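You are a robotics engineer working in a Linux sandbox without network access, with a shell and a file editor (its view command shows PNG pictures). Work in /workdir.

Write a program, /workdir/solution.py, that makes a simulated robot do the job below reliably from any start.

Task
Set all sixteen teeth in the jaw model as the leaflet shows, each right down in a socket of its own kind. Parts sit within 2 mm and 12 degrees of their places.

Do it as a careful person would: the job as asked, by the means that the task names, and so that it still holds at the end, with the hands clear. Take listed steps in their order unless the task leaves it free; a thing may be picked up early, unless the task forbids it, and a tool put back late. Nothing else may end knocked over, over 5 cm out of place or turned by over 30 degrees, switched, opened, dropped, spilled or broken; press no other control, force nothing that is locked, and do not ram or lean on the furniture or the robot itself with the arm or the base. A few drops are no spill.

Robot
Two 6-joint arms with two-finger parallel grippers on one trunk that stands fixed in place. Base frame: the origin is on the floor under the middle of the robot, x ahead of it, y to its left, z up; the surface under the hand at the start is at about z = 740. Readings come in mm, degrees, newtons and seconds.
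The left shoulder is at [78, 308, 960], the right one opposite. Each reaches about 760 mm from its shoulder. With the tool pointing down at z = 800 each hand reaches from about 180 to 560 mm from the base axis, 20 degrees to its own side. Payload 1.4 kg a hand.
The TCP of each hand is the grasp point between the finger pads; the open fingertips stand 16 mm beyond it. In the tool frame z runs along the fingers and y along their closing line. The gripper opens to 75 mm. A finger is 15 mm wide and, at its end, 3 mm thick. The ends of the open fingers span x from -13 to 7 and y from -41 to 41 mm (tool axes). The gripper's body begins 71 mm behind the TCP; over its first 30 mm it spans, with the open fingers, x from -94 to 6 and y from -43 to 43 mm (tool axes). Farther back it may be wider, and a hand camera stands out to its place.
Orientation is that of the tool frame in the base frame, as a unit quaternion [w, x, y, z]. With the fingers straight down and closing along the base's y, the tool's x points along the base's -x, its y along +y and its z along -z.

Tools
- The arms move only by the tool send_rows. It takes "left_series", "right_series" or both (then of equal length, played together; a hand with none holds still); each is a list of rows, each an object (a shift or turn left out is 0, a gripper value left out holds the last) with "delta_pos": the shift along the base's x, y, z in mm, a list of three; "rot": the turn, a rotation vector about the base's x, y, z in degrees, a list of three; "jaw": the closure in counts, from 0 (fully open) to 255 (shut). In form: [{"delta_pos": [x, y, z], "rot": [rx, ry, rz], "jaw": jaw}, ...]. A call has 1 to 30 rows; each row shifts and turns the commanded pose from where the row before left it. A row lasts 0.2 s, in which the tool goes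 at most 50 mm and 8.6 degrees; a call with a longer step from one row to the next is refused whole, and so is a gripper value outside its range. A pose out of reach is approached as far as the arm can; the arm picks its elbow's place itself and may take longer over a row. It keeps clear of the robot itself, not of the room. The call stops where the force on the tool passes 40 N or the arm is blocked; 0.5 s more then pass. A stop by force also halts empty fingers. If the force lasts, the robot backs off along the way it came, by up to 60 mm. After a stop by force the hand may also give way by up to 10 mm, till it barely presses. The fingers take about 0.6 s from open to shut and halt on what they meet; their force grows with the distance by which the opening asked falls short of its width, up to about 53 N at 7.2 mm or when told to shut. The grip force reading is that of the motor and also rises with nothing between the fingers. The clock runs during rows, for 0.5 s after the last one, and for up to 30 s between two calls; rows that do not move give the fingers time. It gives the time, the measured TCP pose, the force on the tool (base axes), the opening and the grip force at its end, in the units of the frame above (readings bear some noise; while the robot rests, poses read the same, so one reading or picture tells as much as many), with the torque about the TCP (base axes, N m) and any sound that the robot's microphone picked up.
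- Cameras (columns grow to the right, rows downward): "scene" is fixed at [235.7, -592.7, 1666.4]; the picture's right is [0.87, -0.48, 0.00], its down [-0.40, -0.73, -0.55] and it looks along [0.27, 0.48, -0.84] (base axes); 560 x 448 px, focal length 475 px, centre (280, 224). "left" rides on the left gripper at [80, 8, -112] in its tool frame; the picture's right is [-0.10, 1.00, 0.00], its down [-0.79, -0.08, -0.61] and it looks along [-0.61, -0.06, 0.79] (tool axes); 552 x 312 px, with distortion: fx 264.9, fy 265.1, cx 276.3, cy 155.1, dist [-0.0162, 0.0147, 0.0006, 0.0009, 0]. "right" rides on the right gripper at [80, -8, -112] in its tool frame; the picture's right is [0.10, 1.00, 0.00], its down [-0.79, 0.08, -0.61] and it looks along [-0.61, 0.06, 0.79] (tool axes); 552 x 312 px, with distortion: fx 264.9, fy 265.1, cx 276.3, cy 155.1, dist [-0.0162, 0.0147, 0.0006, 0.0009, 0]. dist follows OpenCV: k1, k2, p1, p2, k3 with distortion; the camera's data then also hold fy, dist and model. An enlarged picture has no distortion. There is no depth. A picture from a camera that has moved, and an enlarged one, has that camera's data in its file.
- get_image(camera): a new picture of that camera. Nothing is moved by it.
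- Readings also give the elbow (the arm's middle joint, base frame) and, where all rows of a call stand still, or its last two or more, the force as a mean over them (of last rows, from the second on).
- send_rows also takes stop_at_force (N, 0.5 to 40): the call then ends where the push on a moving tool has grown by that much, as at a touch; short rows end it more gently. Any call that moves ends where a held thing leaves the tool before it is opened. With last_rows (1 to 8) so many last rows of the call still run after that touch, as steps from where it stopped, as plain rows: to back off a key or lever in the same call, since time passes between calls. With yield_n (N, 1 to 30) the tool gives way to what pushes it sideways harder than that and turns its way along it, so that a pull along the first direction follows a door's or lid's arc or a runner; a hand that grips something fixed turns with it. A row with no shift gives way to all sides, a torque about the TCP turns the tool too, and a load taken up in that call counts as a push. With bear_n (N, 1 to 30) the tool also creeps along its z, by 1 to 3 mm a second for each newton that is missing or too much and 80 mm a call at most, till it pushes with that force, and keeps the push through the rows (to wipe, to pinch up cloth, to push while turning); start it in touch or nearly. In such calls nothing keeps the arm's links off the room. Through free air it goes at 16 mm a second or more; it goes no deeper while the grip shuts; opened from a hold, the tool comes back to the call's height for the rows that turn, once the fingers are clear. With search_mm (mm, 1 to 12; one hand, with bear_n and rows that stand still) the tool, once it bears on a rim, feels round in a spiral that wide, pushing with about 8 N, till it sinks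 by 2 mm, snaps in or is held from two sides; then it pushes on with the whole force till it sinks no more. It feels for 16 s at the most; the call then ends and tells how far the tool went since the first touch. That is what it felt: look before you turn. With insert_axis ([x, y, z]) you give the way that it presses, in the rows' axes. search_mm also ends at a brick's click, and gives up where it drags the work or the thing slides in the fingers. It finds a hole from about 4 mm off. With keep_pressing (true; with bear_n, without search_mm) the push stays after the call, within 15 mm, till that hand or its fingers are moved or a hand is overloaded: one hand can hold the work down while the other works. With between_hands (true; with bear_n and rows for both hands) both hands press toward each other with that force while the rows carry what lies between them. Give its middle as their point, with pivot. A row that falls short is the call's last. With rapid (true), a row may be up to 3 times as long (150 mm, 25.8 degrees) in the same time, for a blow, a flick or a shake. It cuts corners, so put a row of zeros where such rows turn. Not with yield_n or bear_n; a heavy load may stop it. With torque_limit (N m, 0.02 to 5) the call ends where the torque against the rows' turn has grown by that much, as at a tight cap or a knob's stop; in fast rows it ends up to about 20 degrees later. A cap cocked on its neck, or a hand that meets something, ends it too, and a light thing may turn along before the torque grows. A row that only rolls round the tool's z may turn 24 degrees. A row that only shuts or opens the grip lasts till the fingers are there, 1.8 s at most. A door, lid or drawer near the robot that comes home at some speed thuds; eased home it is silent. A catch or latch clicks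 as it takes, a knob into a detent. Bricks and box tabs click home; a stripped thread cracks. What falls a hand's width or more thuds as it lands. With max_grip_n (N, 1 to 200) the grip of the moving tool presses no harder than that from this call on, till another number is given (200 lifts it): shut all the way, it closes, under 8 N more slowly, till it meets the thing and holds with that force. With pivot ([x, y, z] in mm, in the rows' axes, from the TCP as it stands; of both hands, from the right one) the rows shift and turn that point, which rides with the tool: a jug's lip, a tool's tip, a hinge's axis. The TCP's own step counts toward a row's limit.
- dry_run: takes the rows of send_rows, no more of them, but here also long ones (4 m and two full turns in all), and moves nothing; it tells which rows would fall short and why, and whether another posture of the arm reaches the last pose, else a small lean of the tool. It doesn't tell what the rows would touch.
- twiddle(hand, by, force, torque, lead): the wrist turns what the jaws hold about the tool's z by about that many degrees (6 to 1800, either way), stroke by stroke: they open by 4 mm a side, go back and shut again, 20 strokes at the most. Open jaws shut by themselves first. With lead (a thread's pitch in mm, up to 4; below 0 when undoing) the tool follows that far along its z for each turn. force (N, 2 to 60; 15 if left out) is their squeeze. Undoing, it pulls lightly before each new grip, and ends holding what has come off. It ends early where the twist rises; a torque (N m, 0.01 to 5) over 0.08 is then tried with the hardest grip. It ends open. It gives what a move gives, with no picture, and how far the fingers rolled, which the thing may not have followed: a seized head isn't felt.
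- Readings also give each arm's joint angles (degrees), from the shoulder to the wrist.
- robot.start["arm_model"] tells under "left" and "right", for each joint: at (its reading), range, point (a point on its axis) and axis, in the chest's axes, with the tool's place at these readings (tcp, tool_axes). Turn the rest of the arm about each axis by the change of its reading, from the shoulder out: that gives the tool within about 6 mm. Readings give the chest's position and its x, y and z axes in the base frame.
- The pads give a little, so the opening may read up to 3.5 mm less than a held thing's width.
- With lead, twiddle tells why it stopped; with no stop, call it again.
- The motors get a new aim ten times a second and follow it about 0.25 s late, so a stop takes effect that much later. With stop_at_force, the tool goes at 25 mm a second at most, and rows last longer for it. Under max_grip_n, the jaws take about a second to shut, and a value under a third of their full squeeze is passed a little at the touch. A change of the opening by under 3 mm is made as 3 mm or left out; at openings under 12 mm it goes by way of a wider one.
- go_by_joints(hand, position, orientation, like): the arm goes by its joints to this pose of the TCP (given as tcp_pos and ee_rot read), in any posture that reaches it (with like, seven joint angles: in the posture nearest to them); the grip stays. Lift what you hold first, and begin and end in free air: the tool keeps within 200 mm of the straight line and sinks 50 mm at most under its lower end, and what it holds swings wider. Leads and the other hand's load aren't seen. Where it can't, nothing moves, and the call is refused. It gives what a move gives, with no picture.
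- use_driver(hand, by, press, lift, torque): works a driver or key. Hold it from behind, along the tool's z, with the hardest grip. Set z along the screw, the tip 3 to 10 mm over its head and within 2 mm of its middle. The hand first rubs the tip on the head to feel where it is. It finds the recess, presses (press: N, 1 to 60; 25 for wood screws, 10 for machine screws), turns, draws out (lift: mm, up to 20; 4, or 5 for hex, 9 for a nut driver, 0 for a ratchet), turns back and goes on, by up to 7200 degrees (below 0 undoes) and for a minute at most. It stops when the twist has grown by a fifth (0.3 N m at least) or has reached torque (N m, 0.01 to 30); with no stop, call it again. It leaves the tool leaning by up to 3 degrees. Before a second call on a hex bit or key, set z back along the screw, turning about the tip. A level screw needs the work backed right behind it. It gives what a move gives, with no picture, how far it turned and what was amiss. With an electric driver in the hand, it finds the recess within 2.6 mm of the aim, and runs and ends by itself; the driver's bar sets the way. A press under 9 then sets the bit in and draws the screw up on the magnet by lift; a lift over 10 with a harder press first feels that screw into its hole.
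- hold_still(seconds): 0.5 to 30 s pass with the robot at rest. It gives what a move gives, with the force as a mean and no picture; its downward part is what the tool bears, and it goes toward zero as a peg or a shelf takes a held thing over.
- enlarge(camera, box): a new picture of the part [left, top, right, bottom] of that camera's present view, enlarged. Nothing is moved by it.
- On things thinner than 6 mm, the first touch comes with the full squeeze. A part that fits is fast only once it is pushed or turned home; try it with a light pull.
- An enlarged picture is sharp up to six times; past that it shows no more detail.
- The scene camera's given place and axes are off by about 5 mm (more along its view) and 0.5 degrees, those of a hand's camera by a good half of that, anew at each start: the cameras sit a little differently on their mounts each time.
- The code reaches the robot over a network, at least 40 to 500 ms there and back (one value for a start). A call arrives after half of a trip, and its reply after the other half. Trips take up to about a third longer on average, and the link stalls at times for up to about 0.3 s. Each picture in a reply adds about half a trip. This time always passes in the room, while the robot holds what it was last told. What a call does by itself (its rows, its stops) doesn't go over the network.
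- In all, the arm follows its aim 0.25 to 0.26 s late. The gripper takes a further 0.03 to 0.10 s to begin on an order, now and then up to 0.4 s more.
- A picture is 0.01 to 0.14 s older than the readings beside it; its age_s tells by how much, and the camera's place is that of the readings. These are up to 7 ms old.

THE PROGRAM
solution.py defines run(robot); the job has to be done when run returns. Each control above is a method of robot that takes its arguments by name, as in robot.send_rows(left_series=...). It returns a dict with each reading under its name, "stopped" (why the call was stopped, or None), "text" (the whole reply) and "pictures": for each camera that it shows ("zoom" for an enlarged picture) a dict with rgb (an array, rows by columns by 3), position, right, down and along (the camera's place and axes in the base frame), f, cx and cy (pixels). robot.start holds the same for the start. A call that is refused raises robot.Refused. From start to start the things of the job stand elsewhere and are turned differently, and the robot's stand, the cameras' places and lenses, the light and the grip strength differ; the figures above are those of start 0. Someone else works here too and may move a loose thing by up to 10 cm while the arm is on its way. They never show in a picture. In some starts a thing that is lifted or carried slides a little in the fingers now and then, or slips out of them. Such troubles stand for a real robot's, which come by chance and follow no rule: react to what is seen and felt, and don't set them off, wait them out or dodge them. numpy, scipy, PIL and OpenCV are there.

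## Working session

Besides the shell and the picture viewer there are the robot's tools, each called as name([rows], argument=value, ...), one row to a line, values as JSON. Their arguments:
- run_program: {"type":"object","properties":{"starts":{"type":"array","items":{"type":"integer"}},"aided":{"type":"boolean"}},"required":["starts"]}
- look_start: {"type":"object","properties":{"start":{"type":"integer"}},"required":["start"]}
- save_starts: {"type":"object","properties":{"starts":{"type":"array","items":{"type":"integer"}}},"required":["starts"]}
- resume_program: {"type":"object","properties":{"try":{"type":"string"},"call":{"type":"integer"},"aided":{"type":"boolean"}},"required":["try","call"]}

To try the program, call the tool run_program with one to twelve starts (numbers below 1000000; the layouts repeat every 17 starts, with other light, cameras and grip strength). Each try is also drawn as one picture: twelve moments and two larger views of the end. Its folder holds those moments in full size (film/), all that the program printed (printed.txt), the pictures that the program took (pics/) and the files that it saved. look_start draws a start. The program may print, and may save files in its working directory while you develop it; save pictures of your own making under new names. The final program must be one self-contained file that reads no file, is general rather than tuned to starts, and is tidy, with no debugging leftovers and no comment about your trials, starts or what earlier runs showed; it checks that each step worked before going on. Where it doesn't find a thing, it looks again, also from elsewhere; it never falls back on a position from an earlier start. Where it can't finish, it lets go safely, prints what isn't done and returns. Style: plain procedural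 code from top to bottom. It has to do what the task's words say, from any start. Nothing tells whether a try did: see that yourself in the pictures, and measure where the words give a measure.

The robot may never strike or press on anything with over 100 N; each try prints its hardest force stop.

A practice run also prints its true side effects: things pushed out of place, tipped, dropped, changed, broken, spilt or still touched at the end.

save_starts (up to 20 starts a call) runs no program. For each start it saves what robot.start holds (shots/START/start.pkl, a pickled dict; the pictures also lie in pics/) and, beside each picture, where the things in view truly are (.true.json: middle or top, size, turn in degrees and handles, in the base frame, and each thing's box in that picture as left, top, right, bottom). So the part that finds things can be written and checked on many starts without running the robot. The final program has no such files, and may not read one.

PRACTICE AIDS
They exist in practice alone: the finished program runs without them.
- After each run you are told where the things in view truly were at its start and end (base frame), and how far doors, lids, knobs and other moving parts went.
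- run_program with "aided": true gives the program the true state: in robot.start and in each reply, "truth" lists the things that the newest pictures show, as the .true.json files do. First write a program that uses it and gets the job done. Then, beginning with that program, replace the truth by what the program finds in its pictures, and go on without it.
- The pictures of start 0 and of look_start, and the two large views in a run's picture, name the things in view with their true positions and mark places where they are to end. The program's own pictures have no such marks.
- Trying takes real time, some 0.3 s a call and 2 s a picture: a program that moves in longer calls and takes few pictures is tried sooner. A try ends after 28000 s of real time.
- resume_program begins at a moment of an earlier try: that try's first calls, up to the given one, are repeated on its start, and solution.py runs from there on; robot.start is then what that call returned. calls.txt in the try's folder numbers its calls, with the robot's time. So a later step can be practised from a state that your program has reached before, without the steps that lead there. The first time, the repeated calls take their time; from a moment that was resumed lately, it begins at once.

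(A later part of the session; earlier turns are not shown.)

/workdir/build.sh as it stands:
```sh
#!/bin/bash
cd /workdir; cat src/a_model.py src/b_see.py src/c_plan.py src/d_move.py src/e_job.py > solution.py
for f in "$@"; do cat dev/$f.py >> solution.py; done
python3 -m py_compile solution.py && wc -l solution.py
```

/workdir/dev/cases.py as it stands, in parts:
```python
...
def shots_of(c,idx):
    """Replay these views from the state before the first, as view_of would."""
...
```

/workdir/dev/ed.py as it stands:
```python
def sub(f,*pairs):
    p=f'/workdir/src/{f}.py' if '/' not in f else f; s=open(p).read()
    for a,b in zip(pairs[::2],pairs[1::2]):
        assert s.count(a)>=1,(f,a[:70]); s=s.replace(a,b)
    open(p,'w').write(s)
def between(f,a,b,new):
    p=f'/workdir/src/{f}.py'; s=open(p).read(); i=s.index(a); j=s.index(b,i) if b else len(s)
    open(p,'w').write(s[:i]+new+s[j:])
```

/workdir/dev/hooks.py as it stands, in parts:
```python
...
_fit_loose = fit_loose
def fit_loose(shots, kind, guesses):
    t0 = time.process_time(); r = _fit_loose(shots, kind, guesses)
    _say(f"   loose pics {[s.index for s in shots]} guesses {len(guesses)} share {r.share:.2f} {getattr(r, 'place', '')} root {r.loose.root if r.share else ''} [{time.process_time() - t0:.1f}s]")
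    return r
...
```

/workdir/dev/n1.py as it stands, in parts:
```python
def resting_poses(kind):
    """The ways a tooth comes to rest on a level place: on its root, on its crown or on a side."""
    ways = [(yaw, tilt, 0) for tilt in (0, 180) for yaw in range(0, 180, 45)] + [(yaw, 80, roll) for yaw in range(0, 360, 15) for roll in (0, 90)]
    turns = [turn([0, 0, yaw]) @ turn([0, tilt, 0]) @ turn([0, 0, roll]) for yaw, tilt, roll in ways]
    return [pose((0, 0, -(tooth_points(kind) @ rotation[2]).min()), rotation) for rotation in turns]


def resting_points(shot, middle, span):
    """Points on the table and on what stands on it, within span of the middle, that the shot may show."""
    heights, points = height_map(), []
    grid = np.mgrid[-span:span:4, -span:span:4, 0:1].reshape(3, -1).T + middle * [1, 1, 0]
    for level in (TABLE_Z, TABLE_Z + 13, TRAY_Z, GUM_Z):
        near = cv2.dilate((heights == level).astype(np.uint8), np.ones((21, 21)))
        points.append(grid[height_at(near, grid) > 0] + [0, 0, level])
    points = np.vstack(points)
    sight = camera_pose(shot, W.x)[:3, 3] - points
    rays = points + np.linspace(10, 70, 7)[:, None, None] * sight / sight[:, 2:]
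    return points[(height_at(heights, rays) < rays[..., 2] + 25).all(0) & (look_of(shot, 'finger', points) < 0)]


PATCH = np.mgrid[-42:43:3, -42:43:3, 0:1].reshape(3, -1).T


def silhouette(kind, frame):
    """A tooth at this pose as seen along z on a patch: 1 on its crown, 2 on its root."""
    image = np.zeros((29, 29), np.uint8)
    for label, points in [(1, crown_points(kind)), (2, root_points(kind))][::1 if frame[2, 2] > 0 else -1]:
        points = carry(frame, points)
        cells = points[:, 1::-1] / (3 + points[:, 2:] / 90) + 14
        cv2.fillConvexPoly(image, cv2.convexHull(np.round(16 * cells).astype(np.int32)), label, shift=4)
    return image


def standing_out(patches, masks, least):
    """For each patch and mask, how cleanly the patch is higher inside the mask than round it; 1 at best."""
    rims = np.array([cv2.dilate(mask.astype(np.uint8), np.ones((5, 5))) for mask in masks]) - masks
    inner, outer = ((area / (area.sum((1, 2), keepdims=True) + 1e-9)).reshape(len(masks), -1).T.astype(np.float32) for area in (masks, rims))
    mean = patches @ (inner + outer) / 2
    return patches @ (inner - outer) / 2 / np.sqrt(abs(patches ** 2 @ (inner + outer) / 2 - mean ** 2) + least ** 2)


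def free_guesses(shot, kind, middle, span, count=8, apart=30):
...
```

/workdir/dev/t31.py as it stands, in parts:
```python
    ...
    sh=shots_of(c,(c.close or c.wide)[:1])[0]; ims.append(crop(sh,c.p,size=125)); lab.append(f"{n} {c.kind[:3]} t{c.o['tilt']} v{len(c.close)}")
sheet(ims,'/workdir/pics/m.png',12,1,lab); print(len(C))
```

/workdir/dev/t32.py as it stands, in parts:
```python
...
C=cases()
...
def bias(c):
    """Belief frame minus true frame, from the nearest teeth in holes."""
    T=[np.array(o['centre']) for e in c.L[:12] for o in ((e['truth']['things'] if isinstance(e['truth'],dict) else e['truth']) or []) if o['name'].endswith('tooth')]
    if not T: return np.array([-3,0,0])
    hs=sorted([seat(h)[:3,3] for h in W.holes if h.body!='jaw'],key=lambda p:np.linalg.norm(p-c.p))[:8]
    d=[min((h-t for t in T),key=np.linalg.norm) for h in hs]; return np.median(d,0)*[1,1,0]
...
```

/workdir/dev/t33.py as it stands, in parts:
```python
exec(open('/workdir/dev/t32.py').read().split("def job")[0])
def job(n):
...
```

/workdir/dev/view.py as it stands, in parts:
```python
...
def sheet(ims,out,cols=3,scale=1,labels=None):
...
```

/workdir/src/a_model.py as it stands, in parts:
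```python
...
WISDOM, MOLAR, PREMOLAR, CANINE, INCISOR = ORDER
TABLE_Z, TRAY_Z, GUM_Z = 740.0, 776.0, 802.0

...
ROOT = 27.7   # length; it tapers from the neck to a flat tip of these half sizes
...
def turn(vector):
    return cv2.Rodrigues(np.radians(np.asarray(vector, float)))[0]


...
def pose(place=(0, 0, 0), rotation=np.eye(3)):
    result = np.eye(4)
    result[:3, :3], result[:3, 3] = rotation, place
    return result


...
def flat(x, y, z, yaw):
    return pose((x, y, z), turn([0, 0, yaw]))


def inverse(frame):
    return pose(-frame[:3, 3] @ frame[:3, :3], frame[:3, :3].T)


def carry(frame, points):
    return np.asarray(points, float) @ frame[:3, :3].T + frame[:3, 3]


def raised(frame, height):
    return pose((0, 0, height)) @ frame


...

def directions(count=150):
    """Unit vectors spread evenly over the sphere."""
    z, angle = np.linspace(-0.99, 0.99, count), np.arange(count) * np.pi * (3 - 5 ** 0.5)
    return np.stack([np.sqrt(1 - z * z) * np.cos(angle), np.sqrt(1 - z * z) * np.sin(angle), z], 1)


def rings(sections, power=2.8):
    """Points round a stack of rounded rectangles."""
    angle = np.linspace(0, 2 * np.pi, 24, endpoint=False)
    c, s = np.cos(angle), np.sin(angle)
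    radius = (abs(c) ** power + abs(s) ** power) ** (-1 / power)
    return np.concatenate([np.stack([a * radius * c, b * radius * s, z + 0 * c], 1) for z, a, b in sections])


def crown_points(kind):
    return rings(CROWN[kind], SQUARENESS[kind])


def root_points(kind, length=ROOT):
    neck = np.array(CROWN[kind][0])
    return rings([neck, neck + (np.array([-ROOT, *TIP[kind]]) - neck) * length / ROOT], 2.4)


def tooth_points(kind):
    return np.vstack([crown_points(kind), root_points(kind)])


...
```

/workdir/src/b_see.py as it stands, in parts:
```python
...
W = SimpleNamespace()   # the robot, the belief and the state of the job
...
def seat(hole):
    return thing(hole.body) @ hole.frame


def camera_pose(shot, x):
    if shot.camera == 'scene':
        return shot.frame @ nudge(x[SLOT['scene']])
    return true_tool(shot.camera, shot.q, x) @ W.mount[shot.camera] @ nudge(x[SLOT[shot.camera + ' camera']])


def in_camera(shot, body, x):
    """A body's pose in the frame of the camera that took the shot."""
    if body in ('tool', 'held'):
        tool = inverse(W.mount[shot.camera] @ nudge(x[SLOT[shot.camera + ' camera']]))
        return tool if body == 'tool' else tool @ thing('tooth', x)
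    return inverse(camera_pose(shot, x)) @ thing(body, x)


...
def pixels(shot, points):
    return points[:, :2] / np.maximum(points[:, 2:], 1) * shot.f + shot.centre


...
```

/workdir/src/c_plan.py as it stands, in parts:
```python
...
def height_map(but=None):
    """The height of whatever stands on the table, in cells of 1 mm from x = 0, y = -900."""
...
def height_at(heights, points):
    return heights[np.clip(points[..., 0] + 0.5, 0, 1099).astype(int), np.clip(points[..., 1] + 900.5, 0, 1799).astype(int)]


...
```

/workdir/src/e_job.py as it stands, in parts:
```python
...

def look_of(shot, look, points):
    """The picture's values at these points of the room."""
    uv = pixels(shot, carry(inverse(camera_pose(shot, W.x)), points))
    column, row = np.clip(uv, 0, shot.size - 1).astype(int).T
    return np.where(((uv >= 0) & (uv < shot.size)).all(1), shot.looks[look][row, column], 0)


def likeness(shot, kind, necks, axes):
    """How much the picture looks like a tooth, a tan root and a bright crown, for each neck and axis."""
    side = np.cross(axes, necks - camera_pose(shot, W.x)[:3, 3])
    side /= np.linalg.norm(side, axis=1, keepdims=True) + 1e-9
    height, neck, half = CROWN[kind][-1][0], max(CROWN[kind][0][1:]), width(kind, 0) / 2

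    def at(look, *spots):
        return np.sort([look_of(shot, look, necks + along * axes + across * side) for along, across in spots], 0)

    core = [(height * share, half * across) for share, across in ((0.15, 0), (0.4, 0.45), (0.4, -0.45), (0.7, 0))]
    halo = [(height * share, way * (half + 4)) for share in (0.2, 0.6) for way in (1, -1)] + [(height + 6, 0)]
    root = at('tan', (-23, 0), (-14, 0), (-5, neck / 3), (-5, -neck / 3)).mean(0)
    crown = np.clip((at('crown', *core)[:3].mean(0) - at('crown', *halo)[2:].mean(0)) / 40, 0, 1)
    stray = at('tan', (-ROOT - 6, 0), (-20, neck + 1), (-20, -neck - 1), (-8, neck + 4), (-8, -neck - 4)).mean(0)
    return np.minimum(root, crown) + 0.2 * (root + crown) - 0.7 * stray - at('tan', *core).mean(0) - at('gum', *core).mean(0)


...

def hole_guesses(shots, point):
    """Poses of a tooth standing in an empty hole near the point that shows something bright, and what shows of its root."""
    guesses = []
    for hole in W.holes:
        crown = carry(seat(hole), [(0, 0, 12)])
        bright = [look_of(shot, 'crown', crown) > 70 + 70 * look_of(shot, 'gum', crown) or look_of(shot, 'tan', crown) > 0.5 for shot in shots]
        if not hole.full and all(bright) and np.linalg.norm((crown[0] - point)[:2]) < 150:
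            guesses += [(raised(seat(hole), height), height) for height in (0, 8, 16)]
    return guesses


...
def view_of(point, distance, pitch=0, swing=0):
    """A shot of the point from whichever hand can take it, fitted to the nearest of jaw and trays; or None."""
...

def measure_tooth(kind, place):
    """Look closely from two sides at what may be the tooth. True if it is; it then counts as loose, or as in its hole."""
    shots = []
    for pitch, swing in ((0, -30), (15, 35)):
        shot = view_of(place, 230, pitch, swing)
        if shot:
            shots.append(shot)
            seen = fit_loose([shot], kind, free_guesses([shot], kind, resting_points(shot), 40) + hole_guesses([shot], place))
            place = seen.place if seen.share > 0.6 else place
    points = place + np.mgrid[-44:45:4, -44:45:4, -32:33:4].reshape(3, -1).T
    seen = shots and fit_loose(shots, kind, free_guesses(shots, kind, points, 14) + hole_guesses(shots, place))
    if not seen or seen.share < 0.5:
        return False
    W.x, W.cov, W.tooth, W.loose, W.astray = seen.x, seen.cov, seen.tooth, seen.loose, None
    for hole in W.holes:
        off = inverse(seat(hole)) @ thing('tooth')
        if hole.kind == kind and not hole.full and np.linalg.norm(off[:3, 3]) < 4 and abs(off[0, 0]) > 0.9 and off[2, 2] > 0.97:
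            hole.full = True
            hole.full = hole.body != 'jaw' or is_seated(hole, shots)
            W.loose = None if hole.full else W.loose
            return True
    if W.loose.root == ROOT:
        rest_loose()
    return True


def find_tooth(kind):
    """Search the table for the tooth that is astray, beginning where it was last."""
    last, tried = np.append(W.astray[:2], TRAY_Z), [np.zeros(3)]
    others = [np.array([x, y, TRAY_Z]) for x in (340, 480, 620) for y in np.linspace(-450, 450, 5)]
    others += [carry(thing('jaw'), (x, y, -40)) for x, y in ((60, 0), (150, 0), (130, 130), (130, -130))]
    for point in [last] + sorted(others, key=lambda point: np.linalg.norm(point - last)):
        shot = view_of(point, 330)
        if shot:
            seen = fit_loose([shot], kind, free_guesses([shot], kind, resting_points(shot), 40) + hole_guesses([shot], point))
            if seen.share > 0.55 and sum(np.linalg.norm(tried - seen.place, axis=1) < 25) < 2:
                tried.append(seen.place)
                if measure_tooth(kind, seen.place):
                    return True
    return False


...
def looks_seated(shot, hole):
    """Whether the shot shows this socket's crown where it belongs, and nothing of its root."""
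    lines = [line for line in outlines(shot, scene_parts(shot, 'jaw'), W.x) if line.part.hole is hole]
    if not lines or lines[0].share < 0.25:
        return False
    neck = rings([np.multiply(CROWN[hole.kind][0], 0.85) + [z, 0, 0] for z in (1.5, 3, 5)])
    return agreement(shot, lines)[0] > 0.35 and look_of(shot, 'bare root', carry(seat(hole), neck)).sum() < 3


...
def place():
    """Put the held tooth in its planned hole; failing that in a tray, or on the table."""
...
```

```bash
cd /workdir && cat > dev/t34.py <<'E'
exec(open('/workdir/dev/t32.py').read().split("def job")[0])
ims=[];lab=[]
for n,v in eval(sys.argv[2]):
    c=C[n]; i=(c.wide+c.close)[v]; sh=shots_of(c,[i])[0]
    G=free_guesses(sh,c.kind,*((c.last,300) if i in c.wide else (c.p+[5,-5,3],60)))
    im=np.clip(sh.rgb,0,255).astype(np.uint8).copy(); cam=inverse(camera_pose(sh,W.x))
    for k,g in enumerate(G[:4]):
        a,b=pixels(sh,carry(cam@g[0],[(0,0,-ROOT),(0,0,12)])).astype(int); cv2.line(im,tuple(a),tuple(b),(0,255,0)); cv2.putText(im,f'{k}',tuple(b),0,.4,(255,0,0))
    cv2.circle(im,tuple(pixels(sh,carry(cam,[c.p+bias(c)]))[0].astype(int)),25,(255,0,255))
    ims.append(im[:220]); lab.append(f'{n} {v}')
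sheet(ims,'/workdir/pics/m.png',3,1,lab)
E
python3 dev/t34.py dev/n1.py "[(25,0),(30,0),(48,0),(65,0),(65,-3),(65,-2),(66,-2),(13,0),(2,1),(2,-1),(36,-2),(63,-3)]"
```

```text
(no output)
```

View /workdir/pics/m.png

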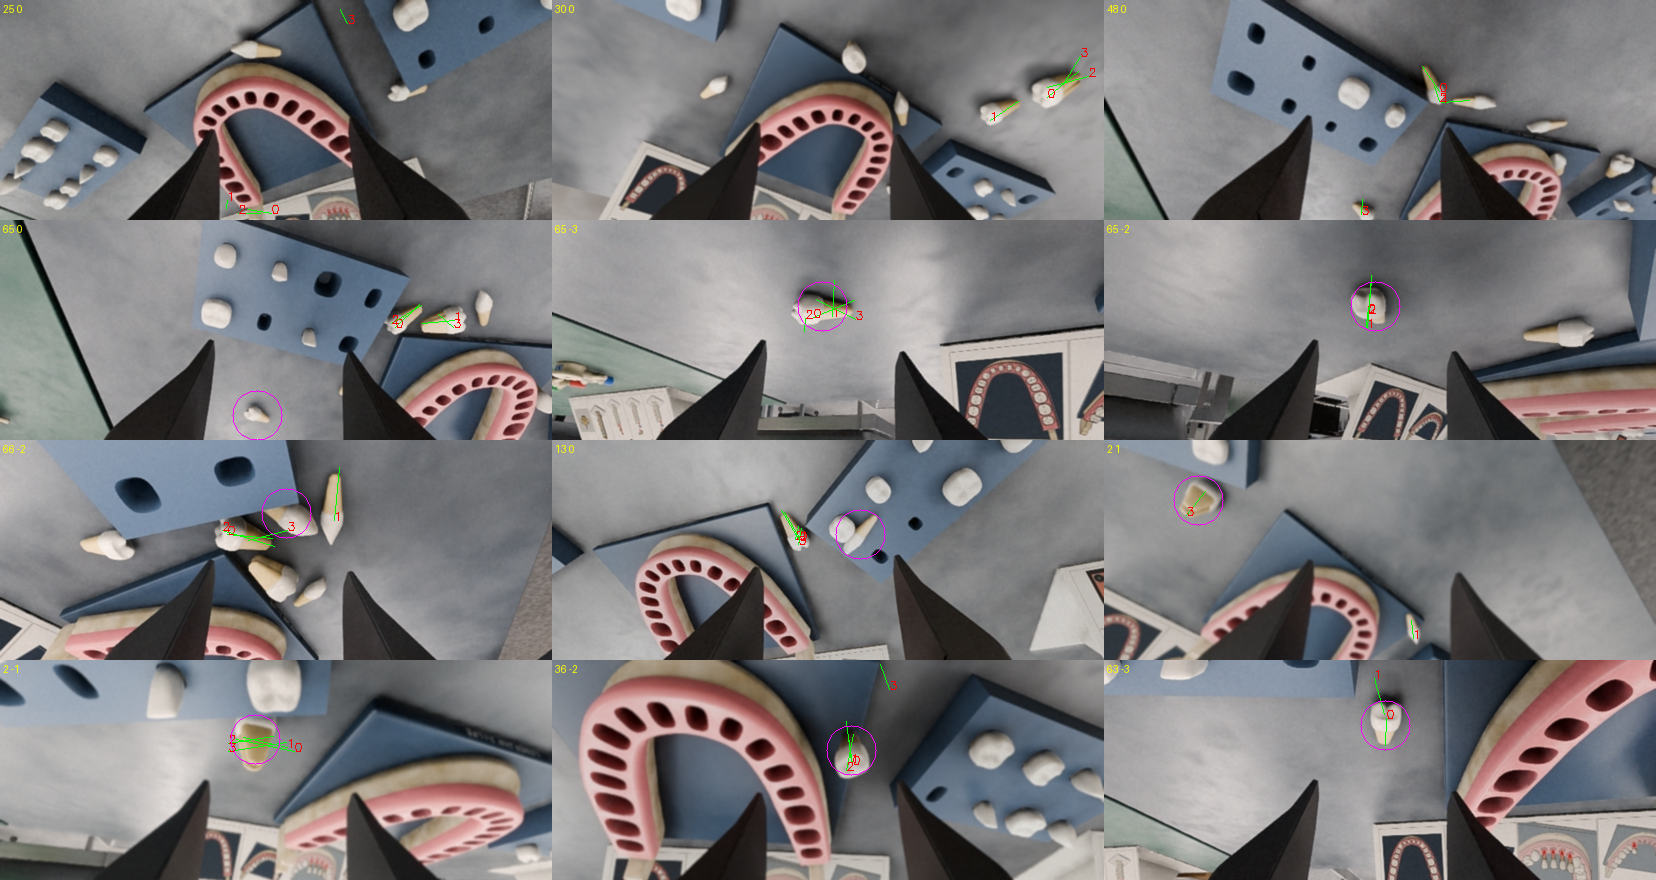

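```bash
cd /workdir && cp -r src dev/src_v2 && python3 - <<'E'
exec(open('/workdir/dev/ed.py').read())
sub('a_model', "TABLE_Z, TRAY_Z, GUM_Z = 740.0, 776.0, 802.0", "TABLE_Z, BASE_Z, TRAY_Z, GUM_Z = LEVELS = 740.0, 753.0, 776.0, 802.0")
between('a_model', 'def directions(', 'def rings(', '')
sub('c_plan', "TABLE_Z + 13", "BASE_Z")
s=open('src/b_see.py').read()
i=s.index("                  'tan': "); j=s.index("\n",i)
s=s[:i]+"                  'tan': np.clip((g - b) / (r + 10), 0, 0.25),"+s[j:]
open('src/b_see.py','w').write(s)
between('e_job', 'def likeness(', 'def hole_guesses(', '''def resting_poses(kind):
    """The ways a tooth comes to rest on a level place: on its root, on its crown or on a side."""
    ways = [(yaw, tilt, 0) for tilt in (0, 180) for yaw in range(0, 180, 45)]
    ways += [(yaw, 80, roll) for yaw in range(0, 360, 15) for roll in (0, 90)]
    turns = [turn([0, 0, yaw]) @ turn([0, tilt, 0]) @ turn([0, 0, roll]) for yaw, tilt, roll in ways]
    return np.array([pose((0, 0, -(tooth_points(kind) @ rotation[2]).min()), rotation) for rotation in turns])


def resting_points(shot, middle, span):
    """Points on the table and on what stands on it, within span of the middle, that the shot may show."""
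    heights, points = height_map(), []
    grid = np.mgrid[-span:span:4, -span:span:4, 0:1].reshape(3, -1).T + middle * [1, 1, 0]
    for level in LEVELS:
        near = cv2.dilate((heights == level).astype(np.uint8), np.ones((21, 21)))
        points.append(grid[height_at(near, grid) > 0] + [0, 0, level])
    points = np.vstack(points)
    sight = camera_pose(shot, W.x)[:3, 3] - points
    rays = points + np.linspace(10, 70, 7)[:, None, None] * sight / sight[:, 2:]
    return points[(height_at(heights, rays) < rays[..., 2] + 25).all(0) & (values_at(shot, shot.rgb[..., 1], points) > 0)]


def known_crowns(shot):
    """An image that is 1 where the shot shows a tooth that stands in a hole."""
    image = np.zeros(shot.size[::-1], np.float32)
    for hole in W.holes:
        seen = carry(in_camera(shot, hole.body, W.x) @ hole.frame, crown_points(hole.kind))
        if hole.full and seen[:, 2].min() > 15:
            cv2.fillConvexPoly(image, cv2.convexHull(np.round(pixels(shot, seen)).astype(np.int32)), 1)
    return image


def silhouette(kind, frame):
    """A tooth at this pose as seen along z on the patch: 1 on its crown, 2 on its root."""
    image = np.zeros(PATCH.shape[:2], np.uint8)
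    for label, points in [(1, crown_points(kind)), (2, root_points(kind))][::1 if frame[2, 2] > 0 else -1]:
        points = carry(frame, points)
        cells = points[:, 1::-1] / (3 + points[:, 2:] / 90) + len(image) // 2
        cv2.fillConvexPoly(image, cv2.convexHull(np.round(16 * cells).astype(np.int32)), label, shift=4)
    return image


def averaging(masks):
    """A matrix that turns patches into their means over each mask."""
    return (masks / (masks.sum((1, 2), keepdims=True) + 1e-9)).reshape(len(masks), -1).T.astype(np.float32)


def standing_out(patches, masks, noise):
    """For each patch and mask, how cleanly the patch is higher inside the mask than round it; 1 at best."""
    inner = averaging(masks)
    outer = averaging(np.array([cv2.dilate(mask.astype(np.uint8), np.ones((5, 5))) for mask in masks]) - masks)
    variance = patches ** 2 @ (inner + outer) / 2 - (patches @ (inner + outer) / 2) ** 2
    return patches @ (inner - outer) / 2 / np.sqrt(abs(variance) + noise ** 2)


def free_guesses(shot, kind, middle, span):
    """The resting poses near the middle at which the shot most looks like the tooth, each with the root's length."""
    points, poses, known = resting_points(shot, middle, span), resting_poses(kind), known_crowns(shot)
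    sight = points - camera_pose(shot, W.x)[:3, 3]
    bearings = np.degrees(np.arctan2(sight[:, 1], sight[:, 0]))
    slopes = np.round(np.degrees(np.arccos(-sight[:, 2] / np.linalg.norm(sight, axis=1))), -1)
    scores = np.zeros((len(points), len(poses)))
    for slope in np.unique(slopes):
        own, view = slopes == slope, pose((0, 0, 15), turn([0, 180 - slope, 0]))
        labels = np.array([silhouette(kind, inverse(view) @ frame) for frame in poses])
        turns = Rotation.from_euler('z', -bearings[own, None], degrees=True).as_matrix()
        spots = (carry(view, PATCH.reshape(-1, 3)) @ turns + points[own, None]).reshape(-1, 3)
        white, tan, taken = values_at(shot, np.dstack([shot.looks['crown'], shot.looks['tan'], known]), spots).T.reshape(3, own.sum(), -1)
        crown, root = standing_out(white, labels == 1, 10), standing_out(tan, labels == 2, 0.03)
        shown = np.minimum((labels == 2).sum((1, 2)) / 20, 1)
        scores[own] = crown + shown * (root - abs(crown - root) / 2) + 0.3 * (1 - shown) - taken @ averaging(labels == 1)
    guesses = []
    while scores.size and scores.max() > 0.7 and len(guesses) < 5:
        i, k = np.unravel_index(scores.argmax(), scores.shape)
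        guesses.append(flat(*points[i], bearings[i]) @ poses[k])
        scores[np.linalg.norm(points - points[i], axis=1)[:, None] + 20 * np.linalg.norm((poses - poses[k])[:, :3, 2], axis=1) < 30] = 0
    return [(frame @ flat(0, 0, 0, roll), ROOT) for frame in guesses for roll in (0, 90)]


''')
between('e_job', 'def look_of(', 'def resting_poses(', '''PATCH = np.mgrid[-42:43:3, -42:43:3, 0:1][..., 0].transpose(1, 2, 0)   # points across a line of sight


def values_at(shot, image, points):
    """An image's values where the shot shows these points of the room; 0 outside the picture."""
    uv = pixels(shot, carry(inverse(camera_pose(shot, W.x)), points))
    column, row = np.clip(uv + 1, 0, shot.size + 1).astype(int).T
    return cv2.copyMakeBorder(image.astype(np.float32), 1, 1, 1, 1, cv2.BORDER_CONSTANT)[row, column]


''')
between('e_job', 'def hole_guesses(', 'def fit_loose(', '''def hole_guesses(shots, middle, span):
    """Poses of a tooth in those empty holes near the middle that show something bright, each with what shows of its root."""
    guesses = []
    for hole in W.holes:
        crown = carry(seat(hole), [(0, 0, 12)])
        bright = [values_at(shot, shot.looks['crown'] - 70 * shot.looks['gum'] + 99 * shot.looks['bare root'], crown) > 70 for shot in shots]
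        if not hole.full and all(bright) and np.linalg.norm((crown[0] - middle)[:2]) < span:
            guesses += [(raised(seat(hole), height), height) for height in (0, 8, 16)]
    return guesses


''')
sub('e_job', "look_of(shot, 'bare root', carry", "values_at(shot, shot.looks['bare root'], carry",
'''def fit_loose(shots, kind, guesses):
    """The best of the guesses at a loose tooth, each fitted to the shots in turn; the belief stays as it was."""
''', '''def fit_loose(shots, kind, middle, span):
    """The best guess at a loose tooth near the middle, fitted to the shots in turn; the belief stays as it was."""
    guesses = hole_guesses(shots, middle, span) + [guess for shot in shots for guess in free_guesses(shot, kind, middle, span)]
''')
sub('/workdir/dev/hooks.py', "def fit_loose(shots, kind, guesses):", "def fit_loose(shots, *a):", "_fit_loose(shots, kind, guesses)", "_fit_loose(shots, *a)", " guesses {len(guesses)}", "")
E
cat > dev/n2.py <<'E'
NV=3
def sight(shots,kind,place): return fit_loose(shots,kind,place,300 if len(shots)==1 and place[2]==TRAY_Z else 36)
E
grep -n "look_of" src/*; OMP_NUM_THREADS=1 timeout 575 python3 dev/t32.py dev/n2.py
```

```text
 2 mol t175 z765 wide 0.71+ 0.40- | close 0.56 d 1.9 tilt 3 yaw -84 [6.6s]
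 6 inc t 84 z746 wide 0.94o 0.74+ | close 0.82 d 2.3 tilt 2 yaw 62 [7.4s]
 9 inc t 84 z746 wide 0.98+ 0.89+ | close 0.78 d 0.7 tilt -1 yaw -60 [6.4s]
13 inc t 86 z782 wide 0.53- 0.45- | close 0.99 d 0.3 tilt -1 yaw 5 [5.7s]
19 inc t 84 z746 wide 0.96o 0.83+ | close 0.90 d 3.3 tilt 1 yaw 48 [6.6s]
23 pre t 80 z748 wide 0.57- 0.42- | close 0.34 d 4.9 tilt -1 yaw -74 [5.1s]
25 mol t 77 z753 wide 0.43- 0.34- | close 0.81 d 1.6 tilt -2 yaw -1 [5.4s]
30 mol t 77 z753 wide 0.83o 0.52- | close 0.72 d 4.1 tilt -3 yaw 2 [6.3s]
42 inc t 84 z746 wide 0.83+ 0.76+ | close 0.71 d 2.2 tilt 1 yaw -61 [5.2s]
46 can t 82 z764 wide 0.94o 0.93- | close 0.86 d 2.9 tilt 0 yaw 1 [5.5s]
47 wis t 79 z750 wide 0.75o 0.72o | close 0.36 d 13.9 tilt -48 yaw -58 [3.6s]
48 mol t 76 z753 wide 0.46o 0.50o | close 0.67 d 1.6 tilt -3 yaw -85 [4.7s]
50 pre t 80 z784 wide 0.85- 0.84o | close 0.91 d 3.6 tilt -1 yaw -13 [3.9s]
51 inc t 84 z746 wide 0.60- 0.54o | close 0.79 d 2.4 tilt -0 yaw 18 [4.0s]
55 can t 84 z766 wide 0.99- 0.86- | close 0.92 d 4.7 tilt -2 yaw 1 [4.4s]
56 wis t 79 z750 wide 0.92+ 0.86+ | close 0.64 d 1.5 tilt -9 yaw -3 [5.0s]
64 inc t 84 z746 wide 0.97+ 0.92+ | close 0.88 d 0.8 tilt -2 yaw 51 [4.4s]
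65 pre t 80 z748 wide 0.69o 0.77o | close 0.85 d 7.1 tilt -1 yaw 20 [4.5s]
67 wis t 78 z751 wide 0.88+ 0.95+ | close 0.82 d 1.9 tilt -1 yaw -78 [4.0s]
69 mol t 60 z769 wide 0.78+ 0.79+ 0.68+ | close 0.81 d 8.7 tilt 17 yaw -1 [4.5s]
wide 57 close 66 of 70 median d 1.9105039931107766
```

```bash
cd /workdir && python3 - <<'E'
exec(open('/workdir/dev/ed.py').read())
between('e_job', 'def measure_tooth(', "    W.x, W.cov, W.tooth, W.loose, W.astray = seen.x", '''def measure_tooth(kind, place):
    """Look closely from three sides at what may be the tooth. True if it is; it then counts as loose, or as in its hole."""
    shots = [shot for pitch, swing in ((0, -30), (30, 0), (15, 35)) if (shot := view_of(place, 230, pitch, swing))]
    seen = shots and fit_loose(shots, kind, place, 44)
    if not seen or seen.share < 0.45:
        return False
''')
sub('e_job', "    W.x, W.cov, W.tooth, W.loose, W.astray = seen.x, seen.cov, seen.tooth, seen.loose, None\n",
"    W.x, W.cov, W.tooth, W.loose, W.astray, W.checked = seen.x, seen.cov, seen.tooth, seen.loose, None, 'tooth'\n",
"seen = fit_loose([shot], kind, free_guesses([shot], kind, resting_points(shot), 40) + hole_guesses([shot], point))\n            if seen.share > 0.55",
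"seen = fit_loose([shot], kind, point, 240)\n            if seen.share > 0.5")
E
./build.sh hooks e5 e7
```

```text
1525 solution.py
```

run_program(starts=[0,5,2,11])

```text
start 0: the program ran to its end; ended at 1619 s after 773 calls; force stops 0; side effects: none; picture: runs/020_start0/film.png
truly, at the start (base frame, mm): incisor tooth middle [396.0, -395.0, 776.0], turned -74.0 degrees; incisor tooth middle [567.0, 264.0, 776.0], turned -91.0 degrees; incisor tooth middle [632.0, 204.0, 776.0], turned -91.0 degrees; incisor tooth middle [443.0, -321.0, 776.0], turned -74.0 degrees; canine tooth middle [635.0, 320.0, 778.0], turned -91.0 degrees; canine tooth middle [413.0, -451.0, 778.0], turned -74.0 degrees; premolar tooth middle [566.0, 206.0, 774.0], turned -91.0 degrees; premolar tooth middle [363.0, -284.0, 774.0], turned -74.0 degrees; premolar tooth middle [460.0, -376.0, 774.0], turned -74.0 degrees; premolar tooth middle [630.0, 146.0, 774.0], turned -91.0 degrees; molar tooth middle [569.0, 322.0, 773.0], turned -91.0 degrees; molar tooth middle [476.0, -432.0, 773.0], turned -74.0 degrees; molar tooth middle [380.0, -339.0, 773.0], turned -74.0 degrees; molar tooth middle [633.0, 262.0, 773.0], turned -91.0 degrees; wisdom tooth middle [427.0, -265.0, 772.0], turned -74.0 degrees; wisdom tooth middle [564.0, 148.0, 772.0], turned -91.0 degrees
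truly, at the end (base frame, mm): incisor tooth middle [506.0, -53.0, 802.0], turned -105.0 degrees; incisor tooth middle [506.0, -94.0, 802.0], turned -72.0 degrees; incisor tooth middle [504.0, -74.0, 802.0], turned -90.0 degrees; incisor tooth middle [515.0, -34.0, 802.0], turned 57.0 degrees; canine tooth middle [531.0, -18.0, 804.0], turned -150.0 degrees; canine tooth middle [519.0, -114.0, 804.0], turned -45.0 degrees; premolar tooth middle [577.0, -1.0, 800.0], turned -168.0 degrees; premolar tooth middle [554.0, -8.0, 800.0], turned 18.0 degrees; premolar tooth middle [559.0, -141.0, 800.0], turned -27.0 degrees; premolar tooth middle [538.0, -129.0, 800.0], turned -34.0 degrees; molar tooth middle [607.0, 3.0, 799.0], turned -172.0 degrees; molar tooth middle [621.0, -168.0, 799.0], turned -20.0 degrees; molar tooth middle [644.0, 8.0, 799.0], turned 6.0 degrees; molar tooth middle [587.0, -154.0, 799.0], turned 159.0 degrees; wisdom tooth middle [653.0, -180.0, 798.0], turned -20.0 degrees; wisdom tooth middle [677.0, 11.0, 798.0], turned 5.0 degrees
wisdom tooth: the tooth slipped from the fingers
molar: the tooth slipped from the fingers
molar: the tooth slipped from the fingers
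premolar: the tooth slipped from the fingers
premolar: the tooth slipped from the fingers
canine: the tooth slipped from the fingers
canine: the tooth slipped from the fingers
incisor: the tooth slipped from the fingers
All sixteen teeth are set.

start 5: the program ran to its end; ended at 948 s after 543 calls; force stops 0; side effects: none; picture: runs/020_start5/film.png
truly, at the start (base frame, mm): incisor tooth middle [496.0, -308.0, 776.0], turned -81.0 degrees; incisor tooth middle [521.0, 378.0, 776.0], turned -63.0 degrees; incisor tooth middle [606.0, 355.0, 776.0], turned -63.0 degrees; incisor tooth middle [552.0, -241.0, 776.0], turned -81.0 degrees; canine tooth middle [554.0, 459.0, 778.0], turned -63.0 degrees; canine tooth middle [505.0, -365.0, 778.0], turned -81.0 degrees; premolar tooth middle [547.0, 326.0, 774.0], turned -63.0 degrees; premolar tooth middle [478.0, -194.0, 774.0], turned -81.0 degrees; premolar tooth middle [561.0, -298.0, 774.0], turned -81.0 degrees; premolar tooth middle [632.0, 303.0, 774.0], turned -63.0 degrees; molar tooth middle [495.0, 429.0, 773.0], turned -63.0 degrees; molar tooth middle [570.0, -355.0, 773.0], turned -81.0 degrees; molar tooth middle [487.0, -251.0, 773.0], turned -81.0 degrees; molar tooth middle [580.0, 407.0, 773.0], turned -63.0 degrees; wisdom tooth middle [543.0, -183.0, 772.0], turned -81.0 degrees; wisdom tooth middle [573.0, 274.0, 772.0], turned -63.0 degrees
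truly, at the end (base frame, mm): incisor tooth middle [496.0, -308.0, 776.0], turned -81.0 degrees; incisor tooth middle [520.0, 377.0, 776.0], turned -63.0 degrees; incisor tooth middle [502.0, 15.0, 802.0], turned -62.0 degrees; incisor tooth middle [471.0, 31.0, 764.0], turned 180.0 degrees; canine tooth middle [517.0, -2.0, 804.0], turned -35.0 degrees; canine tooth middle [513.0, 94.0, 804.0], turned 41.0 degrees; premolar tooth middle [533.0, 108.0, 800.0], turned 29.0 degrees; premolar tooth middle [562.0, -23.0, 800.0], turned 165.0 degrees; premolar tooth middle [539.0, -14.0, 800.0], turned -23.0 degrees; premolar tooth middle [555.0, 118.0, 800.0], turned 22.0 degrees; molar tooth middle [584.0, 129.0, 799.0], turned 18.0 degrees; molar tooth middle [627.0, -38.0, 799.0], turned -11.0 degrees; molar tooth middle [591.0, -31.0, 799.0], turned -13.0 degrees; molar tooth middle [619.0, 139.0, 799.0], turned 16.0 degrees; wisdom tooth middle [660.0, -44.0, 798.0], turned -11.0 degrees; wisdom tooth middle [652.0, 148.0, 798.0], turned 15.0 degrees
molar: the tooth slipped from the fingers
molar: the tooth slipped from the fingers
premolar: the tooth slipped from the fingers
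canine: the tooth slipped from the fingers
incisor: the tooth slipped from the fingers
Not set: 3 x incisor

start 2: the program ran to its end; ended at 379 s after 170 calls; force stops 0; side effects: none; picture: runs/020_start2/film.png
truly, at the start (base frame, mm): incisor tooth middle [474.0, -309.0, 776.0], turned -80.0 degrees; incisor tooth middle [503.0, 351.0, 776.0], turned -79.0 degrees; incisor tooth middle [579.0, 306.0, 776.0], turned -79.0 degrees; incisor tooth middle [528.0, -240.0, 776.0], turned -79.0 degrees; canine tooth middle [557.0, 420.0, 778.0], turned -79.0 degrees; canine tooth middle [484.0, -366.0, 778.0], turned -79.0 degrees; premolar tooth middle [514.0, 294.0, 774.0], turned -79.0 degrees; premolar tooth middle [453.0, -195.0, 774.0], turned -79.0 degrees; premolar tooth middle [539.0, -297.0, 774.0], turned -79.0 degrees; premolar tooth middle [589.0, 249.0, 774.0], turned -79.0 degrees; molar tooth middle [492.0, 408.0, 773.0], turned -79.0 degrees; molar tooth middle [549.0, -354.0, 773.0], turned -79.0 degrees; molar tooth middle [463.0, -252.0, 773.0], turned -79.0 degrees; molar tooth middle [568.0, 363.0, 773.0], turned -79.0 degrees; wisdom tooth middle [518.0, -183.0, 772.0], turned -79.0 degrees; wisdom tooth middle [524.0, 237.0, 772.0], turned -79.0 degrees
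truly, at the end (base frame, mm): incisor tooth middle [474.0, -309.0, 776.0], turned -80.0 degrees; incisor tooth middle [503.0, 351.0, 776.0], turned -82.0 degrees; incisor tooth middle [578.0, 306.0, 776.0], turned -79.0 degrees; incisor tooth middle [528.0, -240.0, 776.0], turned -80.0 degrees; canine tooth middle [557.0, 420.0, 778.0], turned -79.0 degrees; canine tooth middle [484.0, -366.0, 778.0], turned -80.0 degrees; premolar tooth middle [514.0, 294.0, 774.0], turned -79.0 degrees; premolar tooth middle [453.0, -195.0, 774.0], turned -80.0 degrees; premolar tooth middle [539.0, -297.0, 774.0], turned -80.0 degrees; premolar tooth middle [589.0, 249.0, 774.0], turned -79.0 degrees; molar tooth middle [263.0, 315.0, 753.0], turned -179.0 degrees; molar tooth middle [549.0, -354.0, 773.0], turned -80.0 degrees; molar tooth middle [463.0, -252.0, 773.0], turned -80.0 degrees; molar tooth middle [568.0, 363.0, 773.0], turned -79.0 degrees; wisdom tooth middle [687.0, -55.0, 798.0], turned -9.0 degrees; wisdom tooth middle [675.0, 137.0, 798.0], turned 16.0 degrees
molar: the tooth slipped from the fingers
Not set: 4 x molar, 4 x premolar, 2 x canine, 4 x incisor

start 11: the program ran to its end; ended at 446 s after 232 calls; force stops 0; side effects: none; picture: runs/020_start11/film.png
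truly, at the start (base frame, mm): incisor tooth middle [459.0, -216.0, 776.0], turned -66.0 degrees; incisor tooth middle [363.0, 407.0, 776.0], turned -42.0 degrees; incisor tooth middle [450.0, 417.0, 776.0], turned -42.0 degrees; incisor tooth middle [495.0, -136.0, 776.0], turned -66.0 degrees; canine tooth middle [365.0, 495.0, 778.0], turned -42.0 degrees; canine tooth middle [482.0, -269.0, 778.0], turned -66.0 degrees; premolar tooth middle [406.0, 368.0, 774.0], turned -42.0 degrees; premolar tooth middle [411.0, -111.0, 774.0], turned -66.0 degrees; premolar tooth middle [519.0, -189.0, 774.0], turned -66.0 degrees; premolar tooth middle [493.0, 378.0, 774.0], turned -42.0 degrees; molar tooth middle [320.0, 446.0, 773.0], turned -42.0 degrees; molar tooth middle [543.0, -242.0, 773.0], turned -66.0 degrees; molar tooth middle [435.0, -163.0, 773.0], turned -66.0 degrees; molar tooth middle [407.0, 456.0, 773.0], turned -42.0 degrees; wisdom tooth middle [471.0, -83.0, 772.0], turned -66.0 degrees; wisdom tooth middle [449.0, 329.0, 772.0], turned -42.0 degrees
truly, at the end (base frame, mm): incisor tooth middle [459.0, -216.0, 776.0], turned -66.0 degrees; incisor tooth middle [363.0, 407.0, 776.0], turned -42.0 degrees; incisor tooth middle [450.0, 417.0, 776.0], turned -42.0 degrees; incisor tooth middle [495.0, -136.0, 776.0], turned -66.0 degrees; canine tooth middle [365.0, 495.0, 778.0], turned -42.0 degrees; canine tooth middle [482.0, -269.0, 778.0], turned -66.0 degrees; premolar tooth middle [406.0, 368.0, 774.0], turned -42.0 degrees; premolar tooth middle [411.0, -111.0, 774.0], turned -66.0 degrees; premolar tooth middle [519.0, -189.0, 774.0], turned -66.0 degrees; premolar tooth middle [493.0, 378.0, 774.0], turned -42.0 degrees; molar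 tooth middle [320.0, 446.0, 773.0], turned -42.0 degrees; molar tooth middle [543.0, -242.0, 773.0], turned -66.0 degrees; molar tooth middle [625.0, 56.0, 799.0], turned -1.0 degrees; molar tooth middle [591.0, 229.0, 799.0], turned 24.0 degrees; wisdom tooth middle [622.0, 243.0, 798.0], turned 24.0 degrees; wisdom tooth middle [659.0, 54.0, 798.0], turned 179.0 degrees
wisdom tooth: the tooth slipped from the fingers
molar: the tooth slipped from the fingers
Not set: 3 x molar, 4 x premolar, 2 x canine, 4 x incisor
```

```bash
cd /workdir && cat > dev/last.sh <<'E'
#!/bin/bash
# trace from the last STOP on, without steering and refresh lines
f=/workdir/runs/$1/trace.txt; n=$(grep -n "STOP" $f | tail -${3:-1} | head -1 | cut -d: -f1)
tail -n +$n $f | grep -v "^      steer\|refresh share\|^END\|^SEATS" | cut -c1-170 | head -${2:-30}
E
chmod +x dev/last.sh; for s in 5 2 11; do echo == $s; dev/last.sh 020_start$s 26; done
```

```text
== 5
   STOP stopped in row 1: the held thing left the tool time: 901.4 left_tcp_pos: [172.1, 498.0, 1008.2] left_ee_rot: [0.0, -0.498, 0.867, -0.001] left_wrist_force: [0.6, 
  TROUBLE in insert: the tooth slipped from the fingers (call 527)
  BACK_OFF [0.0s call 528] 
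   loose pics [138] share 0.87 [468.31  39.95 762.5 ] root 27.7 [1.3s]
   loose pics [139, 140, 141] share 0.75 [469.24  39.7  761.96] root 27.7 [3.3s]
  MEASURE_TOOTH [3.9s call 541] True at [468.31  39.95 762.5 ] -> [470.63  39.83 759.9 ] axis [-0.01  0.99  0.11] loose True
  FIND_TOOTH [5.3s call 541] True
  PLAN [1.1s call 541] 
== 2
   STOP stopped in row 1: the held thing left the tool time: 196.3 left_tcp_pos: [510.0, 293.5, 912.9] left_ee_rot: [0.23, -0.523, 0.803, 0.169] left_wrist_force: [-1.3, 
  TROUBLE in insert: the tooth slipped from the fingers (call 103)
  BACK_OFF [0.0s call 104] 
   loose pics [35] share 0.44 [578.91 105.39 798.16] root 0 [1.4s]
   loose pics [36] share 0.40 [524.54  61.46 800.58] root 0 [1.1s]
   loose pics [37] share 0.43 [516.23 199.35 804.53] root 27.7 [1.4s]
   loose pics [38] share 0.23 [652.43 323.85 758.28] root 27.7 [0.9s]
   loose pics [39] share 0.40 [701.01 170.29 812.95] root 27.7 [1.2s]
   loose pics [40] share 0.18 [571.05 239.26 794.23] root 27.7 [0.6s]
   loose pics [41] share 0.00  root  [0.8s]
   loose pics [42] share 0.40 [313.62 659.94 767.56] root 27.7 [1.1s]
   loose pics [43] share 0.43 [588.52 -35.3  801.09] root 0 [1.2s]
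   loose pics [44] share 0.40 [715.71 -78.52 817.35] root 27.7 [1.4s]
   loose pics [45] share 0.38 [652.82 -49.85 798.16] root 0 [1.2s]
   loose pics [46] share 0.37 [588.14 135.67 817.98] root 27.7 [1.2s]
   loose pics [47] share 0.51 [484.95  50.38 817.43] root 27.7 [1.3s]
   loose pics [48, 49, 50] share 0.22 [499.14  50.23 770.39] root 27.7 [1.4s]
  MEASURE_TOOTH [1.8s call 147] False at [484.95  50.38 817.43] -> 
   loose pics [51] share 0.44 [708.38 -60.16 820.65] root 27.7 [1.1s]
   loose pics [52] share 0.51 [653.93 -68.17 771.2 ] root 27.7 [1.4s]
   loose pics [53, 54, 55] share 0.26 [658.14 -24.64 809.48] root 27.7 [0.7s]
  MEASURE_TOOTH [1.0s call 159] False at [653.93 -68.17 771.2 ] -> 
   loose pics [56] share 0.46 [660.39 -68.87 771.52] root 27.7 [0.8s]
   loose pics [57] share 0.09 [ 467.71 -322.81  790.82] root 27.7 [1.0s]
   loose pics [58] share 0.25 [ 509.22 -582.59  769.16] root 27.7 [1.1s]
   loose pics [59] share 0.22 [ 520.28 -581.5   768.12] root 27.7 [0.8s]
== 11
   STOP stopped in row 1: the held thing left the tool time: 262.4 left_tcp_pos: [629.1, 37.6, 887.8] left_ee_rot: [0.348, -0.015, 0.937, -0.013] left_wrist_force: [0.8, 
  TROUBLE in insert: the tooth slipped from the fingers (call 163)
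  BACK_OFF [0.0s call 165] 
   loose pics [54] share 0.76 [617.52  56.85 802.25] root 0 [1.7s]
   loose pics [55, 56, 57] share 0.43 [617.55  55.66 802.86] root 0 [1.4s]
  MEASURE_TOOTH [1.8s call 175] False at [617.52  56.85 802.25] -> 
   loose pics [58] share 0.70 [617.64  56.41 802.11] root 0 [2.0s]
   loose pics [59, 60, 61] share 0.42 [617.6   55.68 803.33] root 0 [1.4s]
  MEASURE_TOOTH [1.8s call 183] False at [617.64  56.41 802.11] -> 
   loose pics [62] share 0.70 [617.43  56.45 802.09] root 0 [2.1s]
   loose pics [63] share 0.64 [618.2   56.06 801.59] root 0 [0.9s]
   loose pics [64] share 0.71 [617.73  56.05 802.07] root 0 [1.2s]
   loose pics [65] share 0.71 [617.4   56.66 802.27] root 0 [1.4s]
   loose pics [66] share 0.62 [618.11  55.82 801.86] root 0 [1.1s]
   loose pics [67] share 0.33 [486.13  89.47 802.1 ] root 0 [1.3s]
   loose pics [68] share 0.59 [618.1   55.97 801.72] root 0 [1.5s]
   loose pics [69] share 0.42 [484.5   88.35 797.92] root 0 [1.7s]
   loose pics [70] share 0.21 [ 670.62 -457.6   767.79] root 27.7 [0.9s]
   loose pics [71] share 0.27 [ 404.62 -255.96  767.54] root 27.7 [1.2s]
   loose pics [72] share 0.50 [521.07 201.95 798.35] root 0 [1.9s]
   loose pics [73] share 0.16 [ 480.13 -464.58  755.44] root 27.7 [1.2s]
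   loose pics [74] share 0.00  root  [0.4s]
   loose pics [75] share 0.26 [432.64 305.71 804.9 ] root 27.7 [0.9s]
   loose pics [76] share 0.19 [182.95 689.79 757.86] root 27.7 [1.1s]
   loose pics [77] share 0.49 [ 715.4  -638.56  770.34] root 27.7 [1.0s]
   loose pics [78] share 0.31 [ 708.81 -612.14  756.04] root 27.7 [1.1s]
```

```bash
cd /workdir && grep -h "loose(\|LAY_DOWN\|MEASURE_TOOTH" runs/020_start0/trace.txt | cut -c1-190 | head -50
```

```text
  MEASURE_TOOTH [3.7s call 89] True at [542.2   43.05 764.76] -> [543.53  40.19 764.37] axis [ 0.41 -0.89  0.2 ] loose True
PICK call 89 t 191.4 left loose(root 27.7) -> None grip rot [-1.87 61.53 -7.51] open 36 cost 0.4 seat [543.53  40.19 764.37] axis [ 0.41 -0.89  0.2 ] -> None
  LAY_DOWN [0.1s call 105] [325.   100.   758.21]
  MEASURE_TOOTH [2.1s call 114] True at [314.4  108.23 752.44] -> [315.02 107.68 751.48] axis [ 0.6  -0.77  0.22] loose True
PICK call 114 t 248.8 left loose(root 27.7) -> jaw#7:wis grip rot [160.38  -0.   -81.72] open 37 cost 2.7 seat [315.02 107.68 751.48] axis [ 0.6  -0.77  0.22] -> [671.87  11.02 801.98]
  MEASURE_TOOTH [2.8s call 193] True at [438.99 229.16 754.21] -> [437.61 228.74 753.72] axis [0.96 0.03 0.26] loose True
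PICK call 193 t 403.2 left loose(root 27.7) -> jaw#5:mol grip rot [ 86.56  86.56 -56.21] open 44 cost 5.8 seat [437.61 228.74 753.72] axis [0.96 0.03 0.26] -> [600.31   3.37 801.98]
  MEASURE_TOOTH [2.9s call 237] True at [534.32  76.38 753.08] -> [530.86  75.33 760.52] axis [ 0.58  0.75 -0.32] loose True
PICK call 237 t 496.4 left loose(root 27.7) -> None grip rot [ 33.2   71.8  -81.68] open 48 cost 2.1 seat [530.86  75.33 760.52] axis [ 0.58  0.75 -0.32] -> None
  LAY_DOWN [0.1s call 255] [325.   100.   759.23]
  MEASURE_TOOTH [2.3s call 264] True at [318.29 104.06 754.3 ] -> [317.32 104.08 753.82] axis [ 0.86 -0.44  0.26] loose True
PICK call 264 t 555.1 right loose(root 27.7) -> jaw#13:mol grip rot [ 96.18  91.73 -55.12] open 44 cost 7.8 seat [317.32 104.08 753.82] axis [ 0.86 -0.44  0.26] -> [ 580.59 -155.02  801.97]
  MEASURE_TOOTH [2.9s call 366] False at [525.06  71.66 761.34] -> 
  MEASURE_TOOTH [2.8s call 374] True at [532.57  70.   750.22] -> [527.27  72.41 757.69] axis [-0.08  0.84 -0.54] loose True
PICK call 374 t 792.7 left loose(root 27.7) -> None grip rot [  1.9  -87.09   9.24] open 36 cost 0.1 seat [527.27  72.41 757.69] axis [-0.08  0.84 -0.54] -> None
  LAY_DOWN [0.1s call 391] [325.   100.   752.88]
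  MEASURE_TOOTH [1.5s call 400] True at [327.25 103.3  747.96] -> [327.58 103.84 748.58] axis [-0.19 -0.97  0.17] loose True
PICK call 400 t 857.1 left loose(root 27.7) -> jaw#4:pre grip rot [164.44  -0.   -73.21] open 35 cost 1.2 seat [327.58 103.84 748.58] axis [-0.19 -0.97  0.17] -> [570.29  -2.14 801.99]
  MEASURE_TOOTH [2.0s call 479] True at [409.84 -71.21 768.42] -> [409.93 -71.07 767.97] axis [-0.02 -0.03  1.  ] loose True
PICK call 479 t 1025.1 right loose(root 27.7) -> jaw#11:pre grip rot [177.78  -0.   -28.16] open 35 cost 0.5 seat [409.93 -71.07 767.97] axis [-0.02 -0.03  1.  ] -> [ 531.99 -130.55  801.9 ]
  MEASURE_TOOTH [0.6s call 526] False at [ 566.7  -183.08  814.72] -> 
  MEASURE_TOOTH [2.8s call 541] True at [ 353.57 -212.3   749.36] -> [ 353.41 -212.3   748.35] axis [-0.98 -0.12  0.18] loose True
PICK call 541 t 1164.6 left loose(root 27.7) -> jaw#10:can grip rot [  0. 120.   0.] open 32 cost 6.0 seat [ 353.41 -212.3   748.35] axis [-0.98 -0.12  0.18] -> [ 512.53 -115.36  801.86]
  MEASURE_TOOTH [3.3s call 601] True at [505.86  23.83 782.12] -> [507.35  24.79 781.15] axis [-0.02 -0.    1.  ] loose True
PICK call 601 t 1283.6 right loose(root 27.7) -> jaw#2:can grip rot [  0. 159.   0.] open 32 cost 0.7 seat [507.35  24.79 781.15] axis [-0.02 -0.    1.  ] -> [524.78 -19.07 801.7 ]
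  MEASURE_TOOTH [2.3s call 716] True at [ 362.7  -362.56  783.19] -> [ 363.55 -362.54  781.93] axis [-0.27  0.96  0.12] loose True
PICK call 716 t 1494.8 right loose(root 27.7) -> jaw#0:inc grip rot [147.4    4.18 -95.72] open 28 cost 16.0 seat [ 363.55 -362.54  781.93] axis [-0.27  0.96  0.12] -> [499.87 -54.37 801.64]
```

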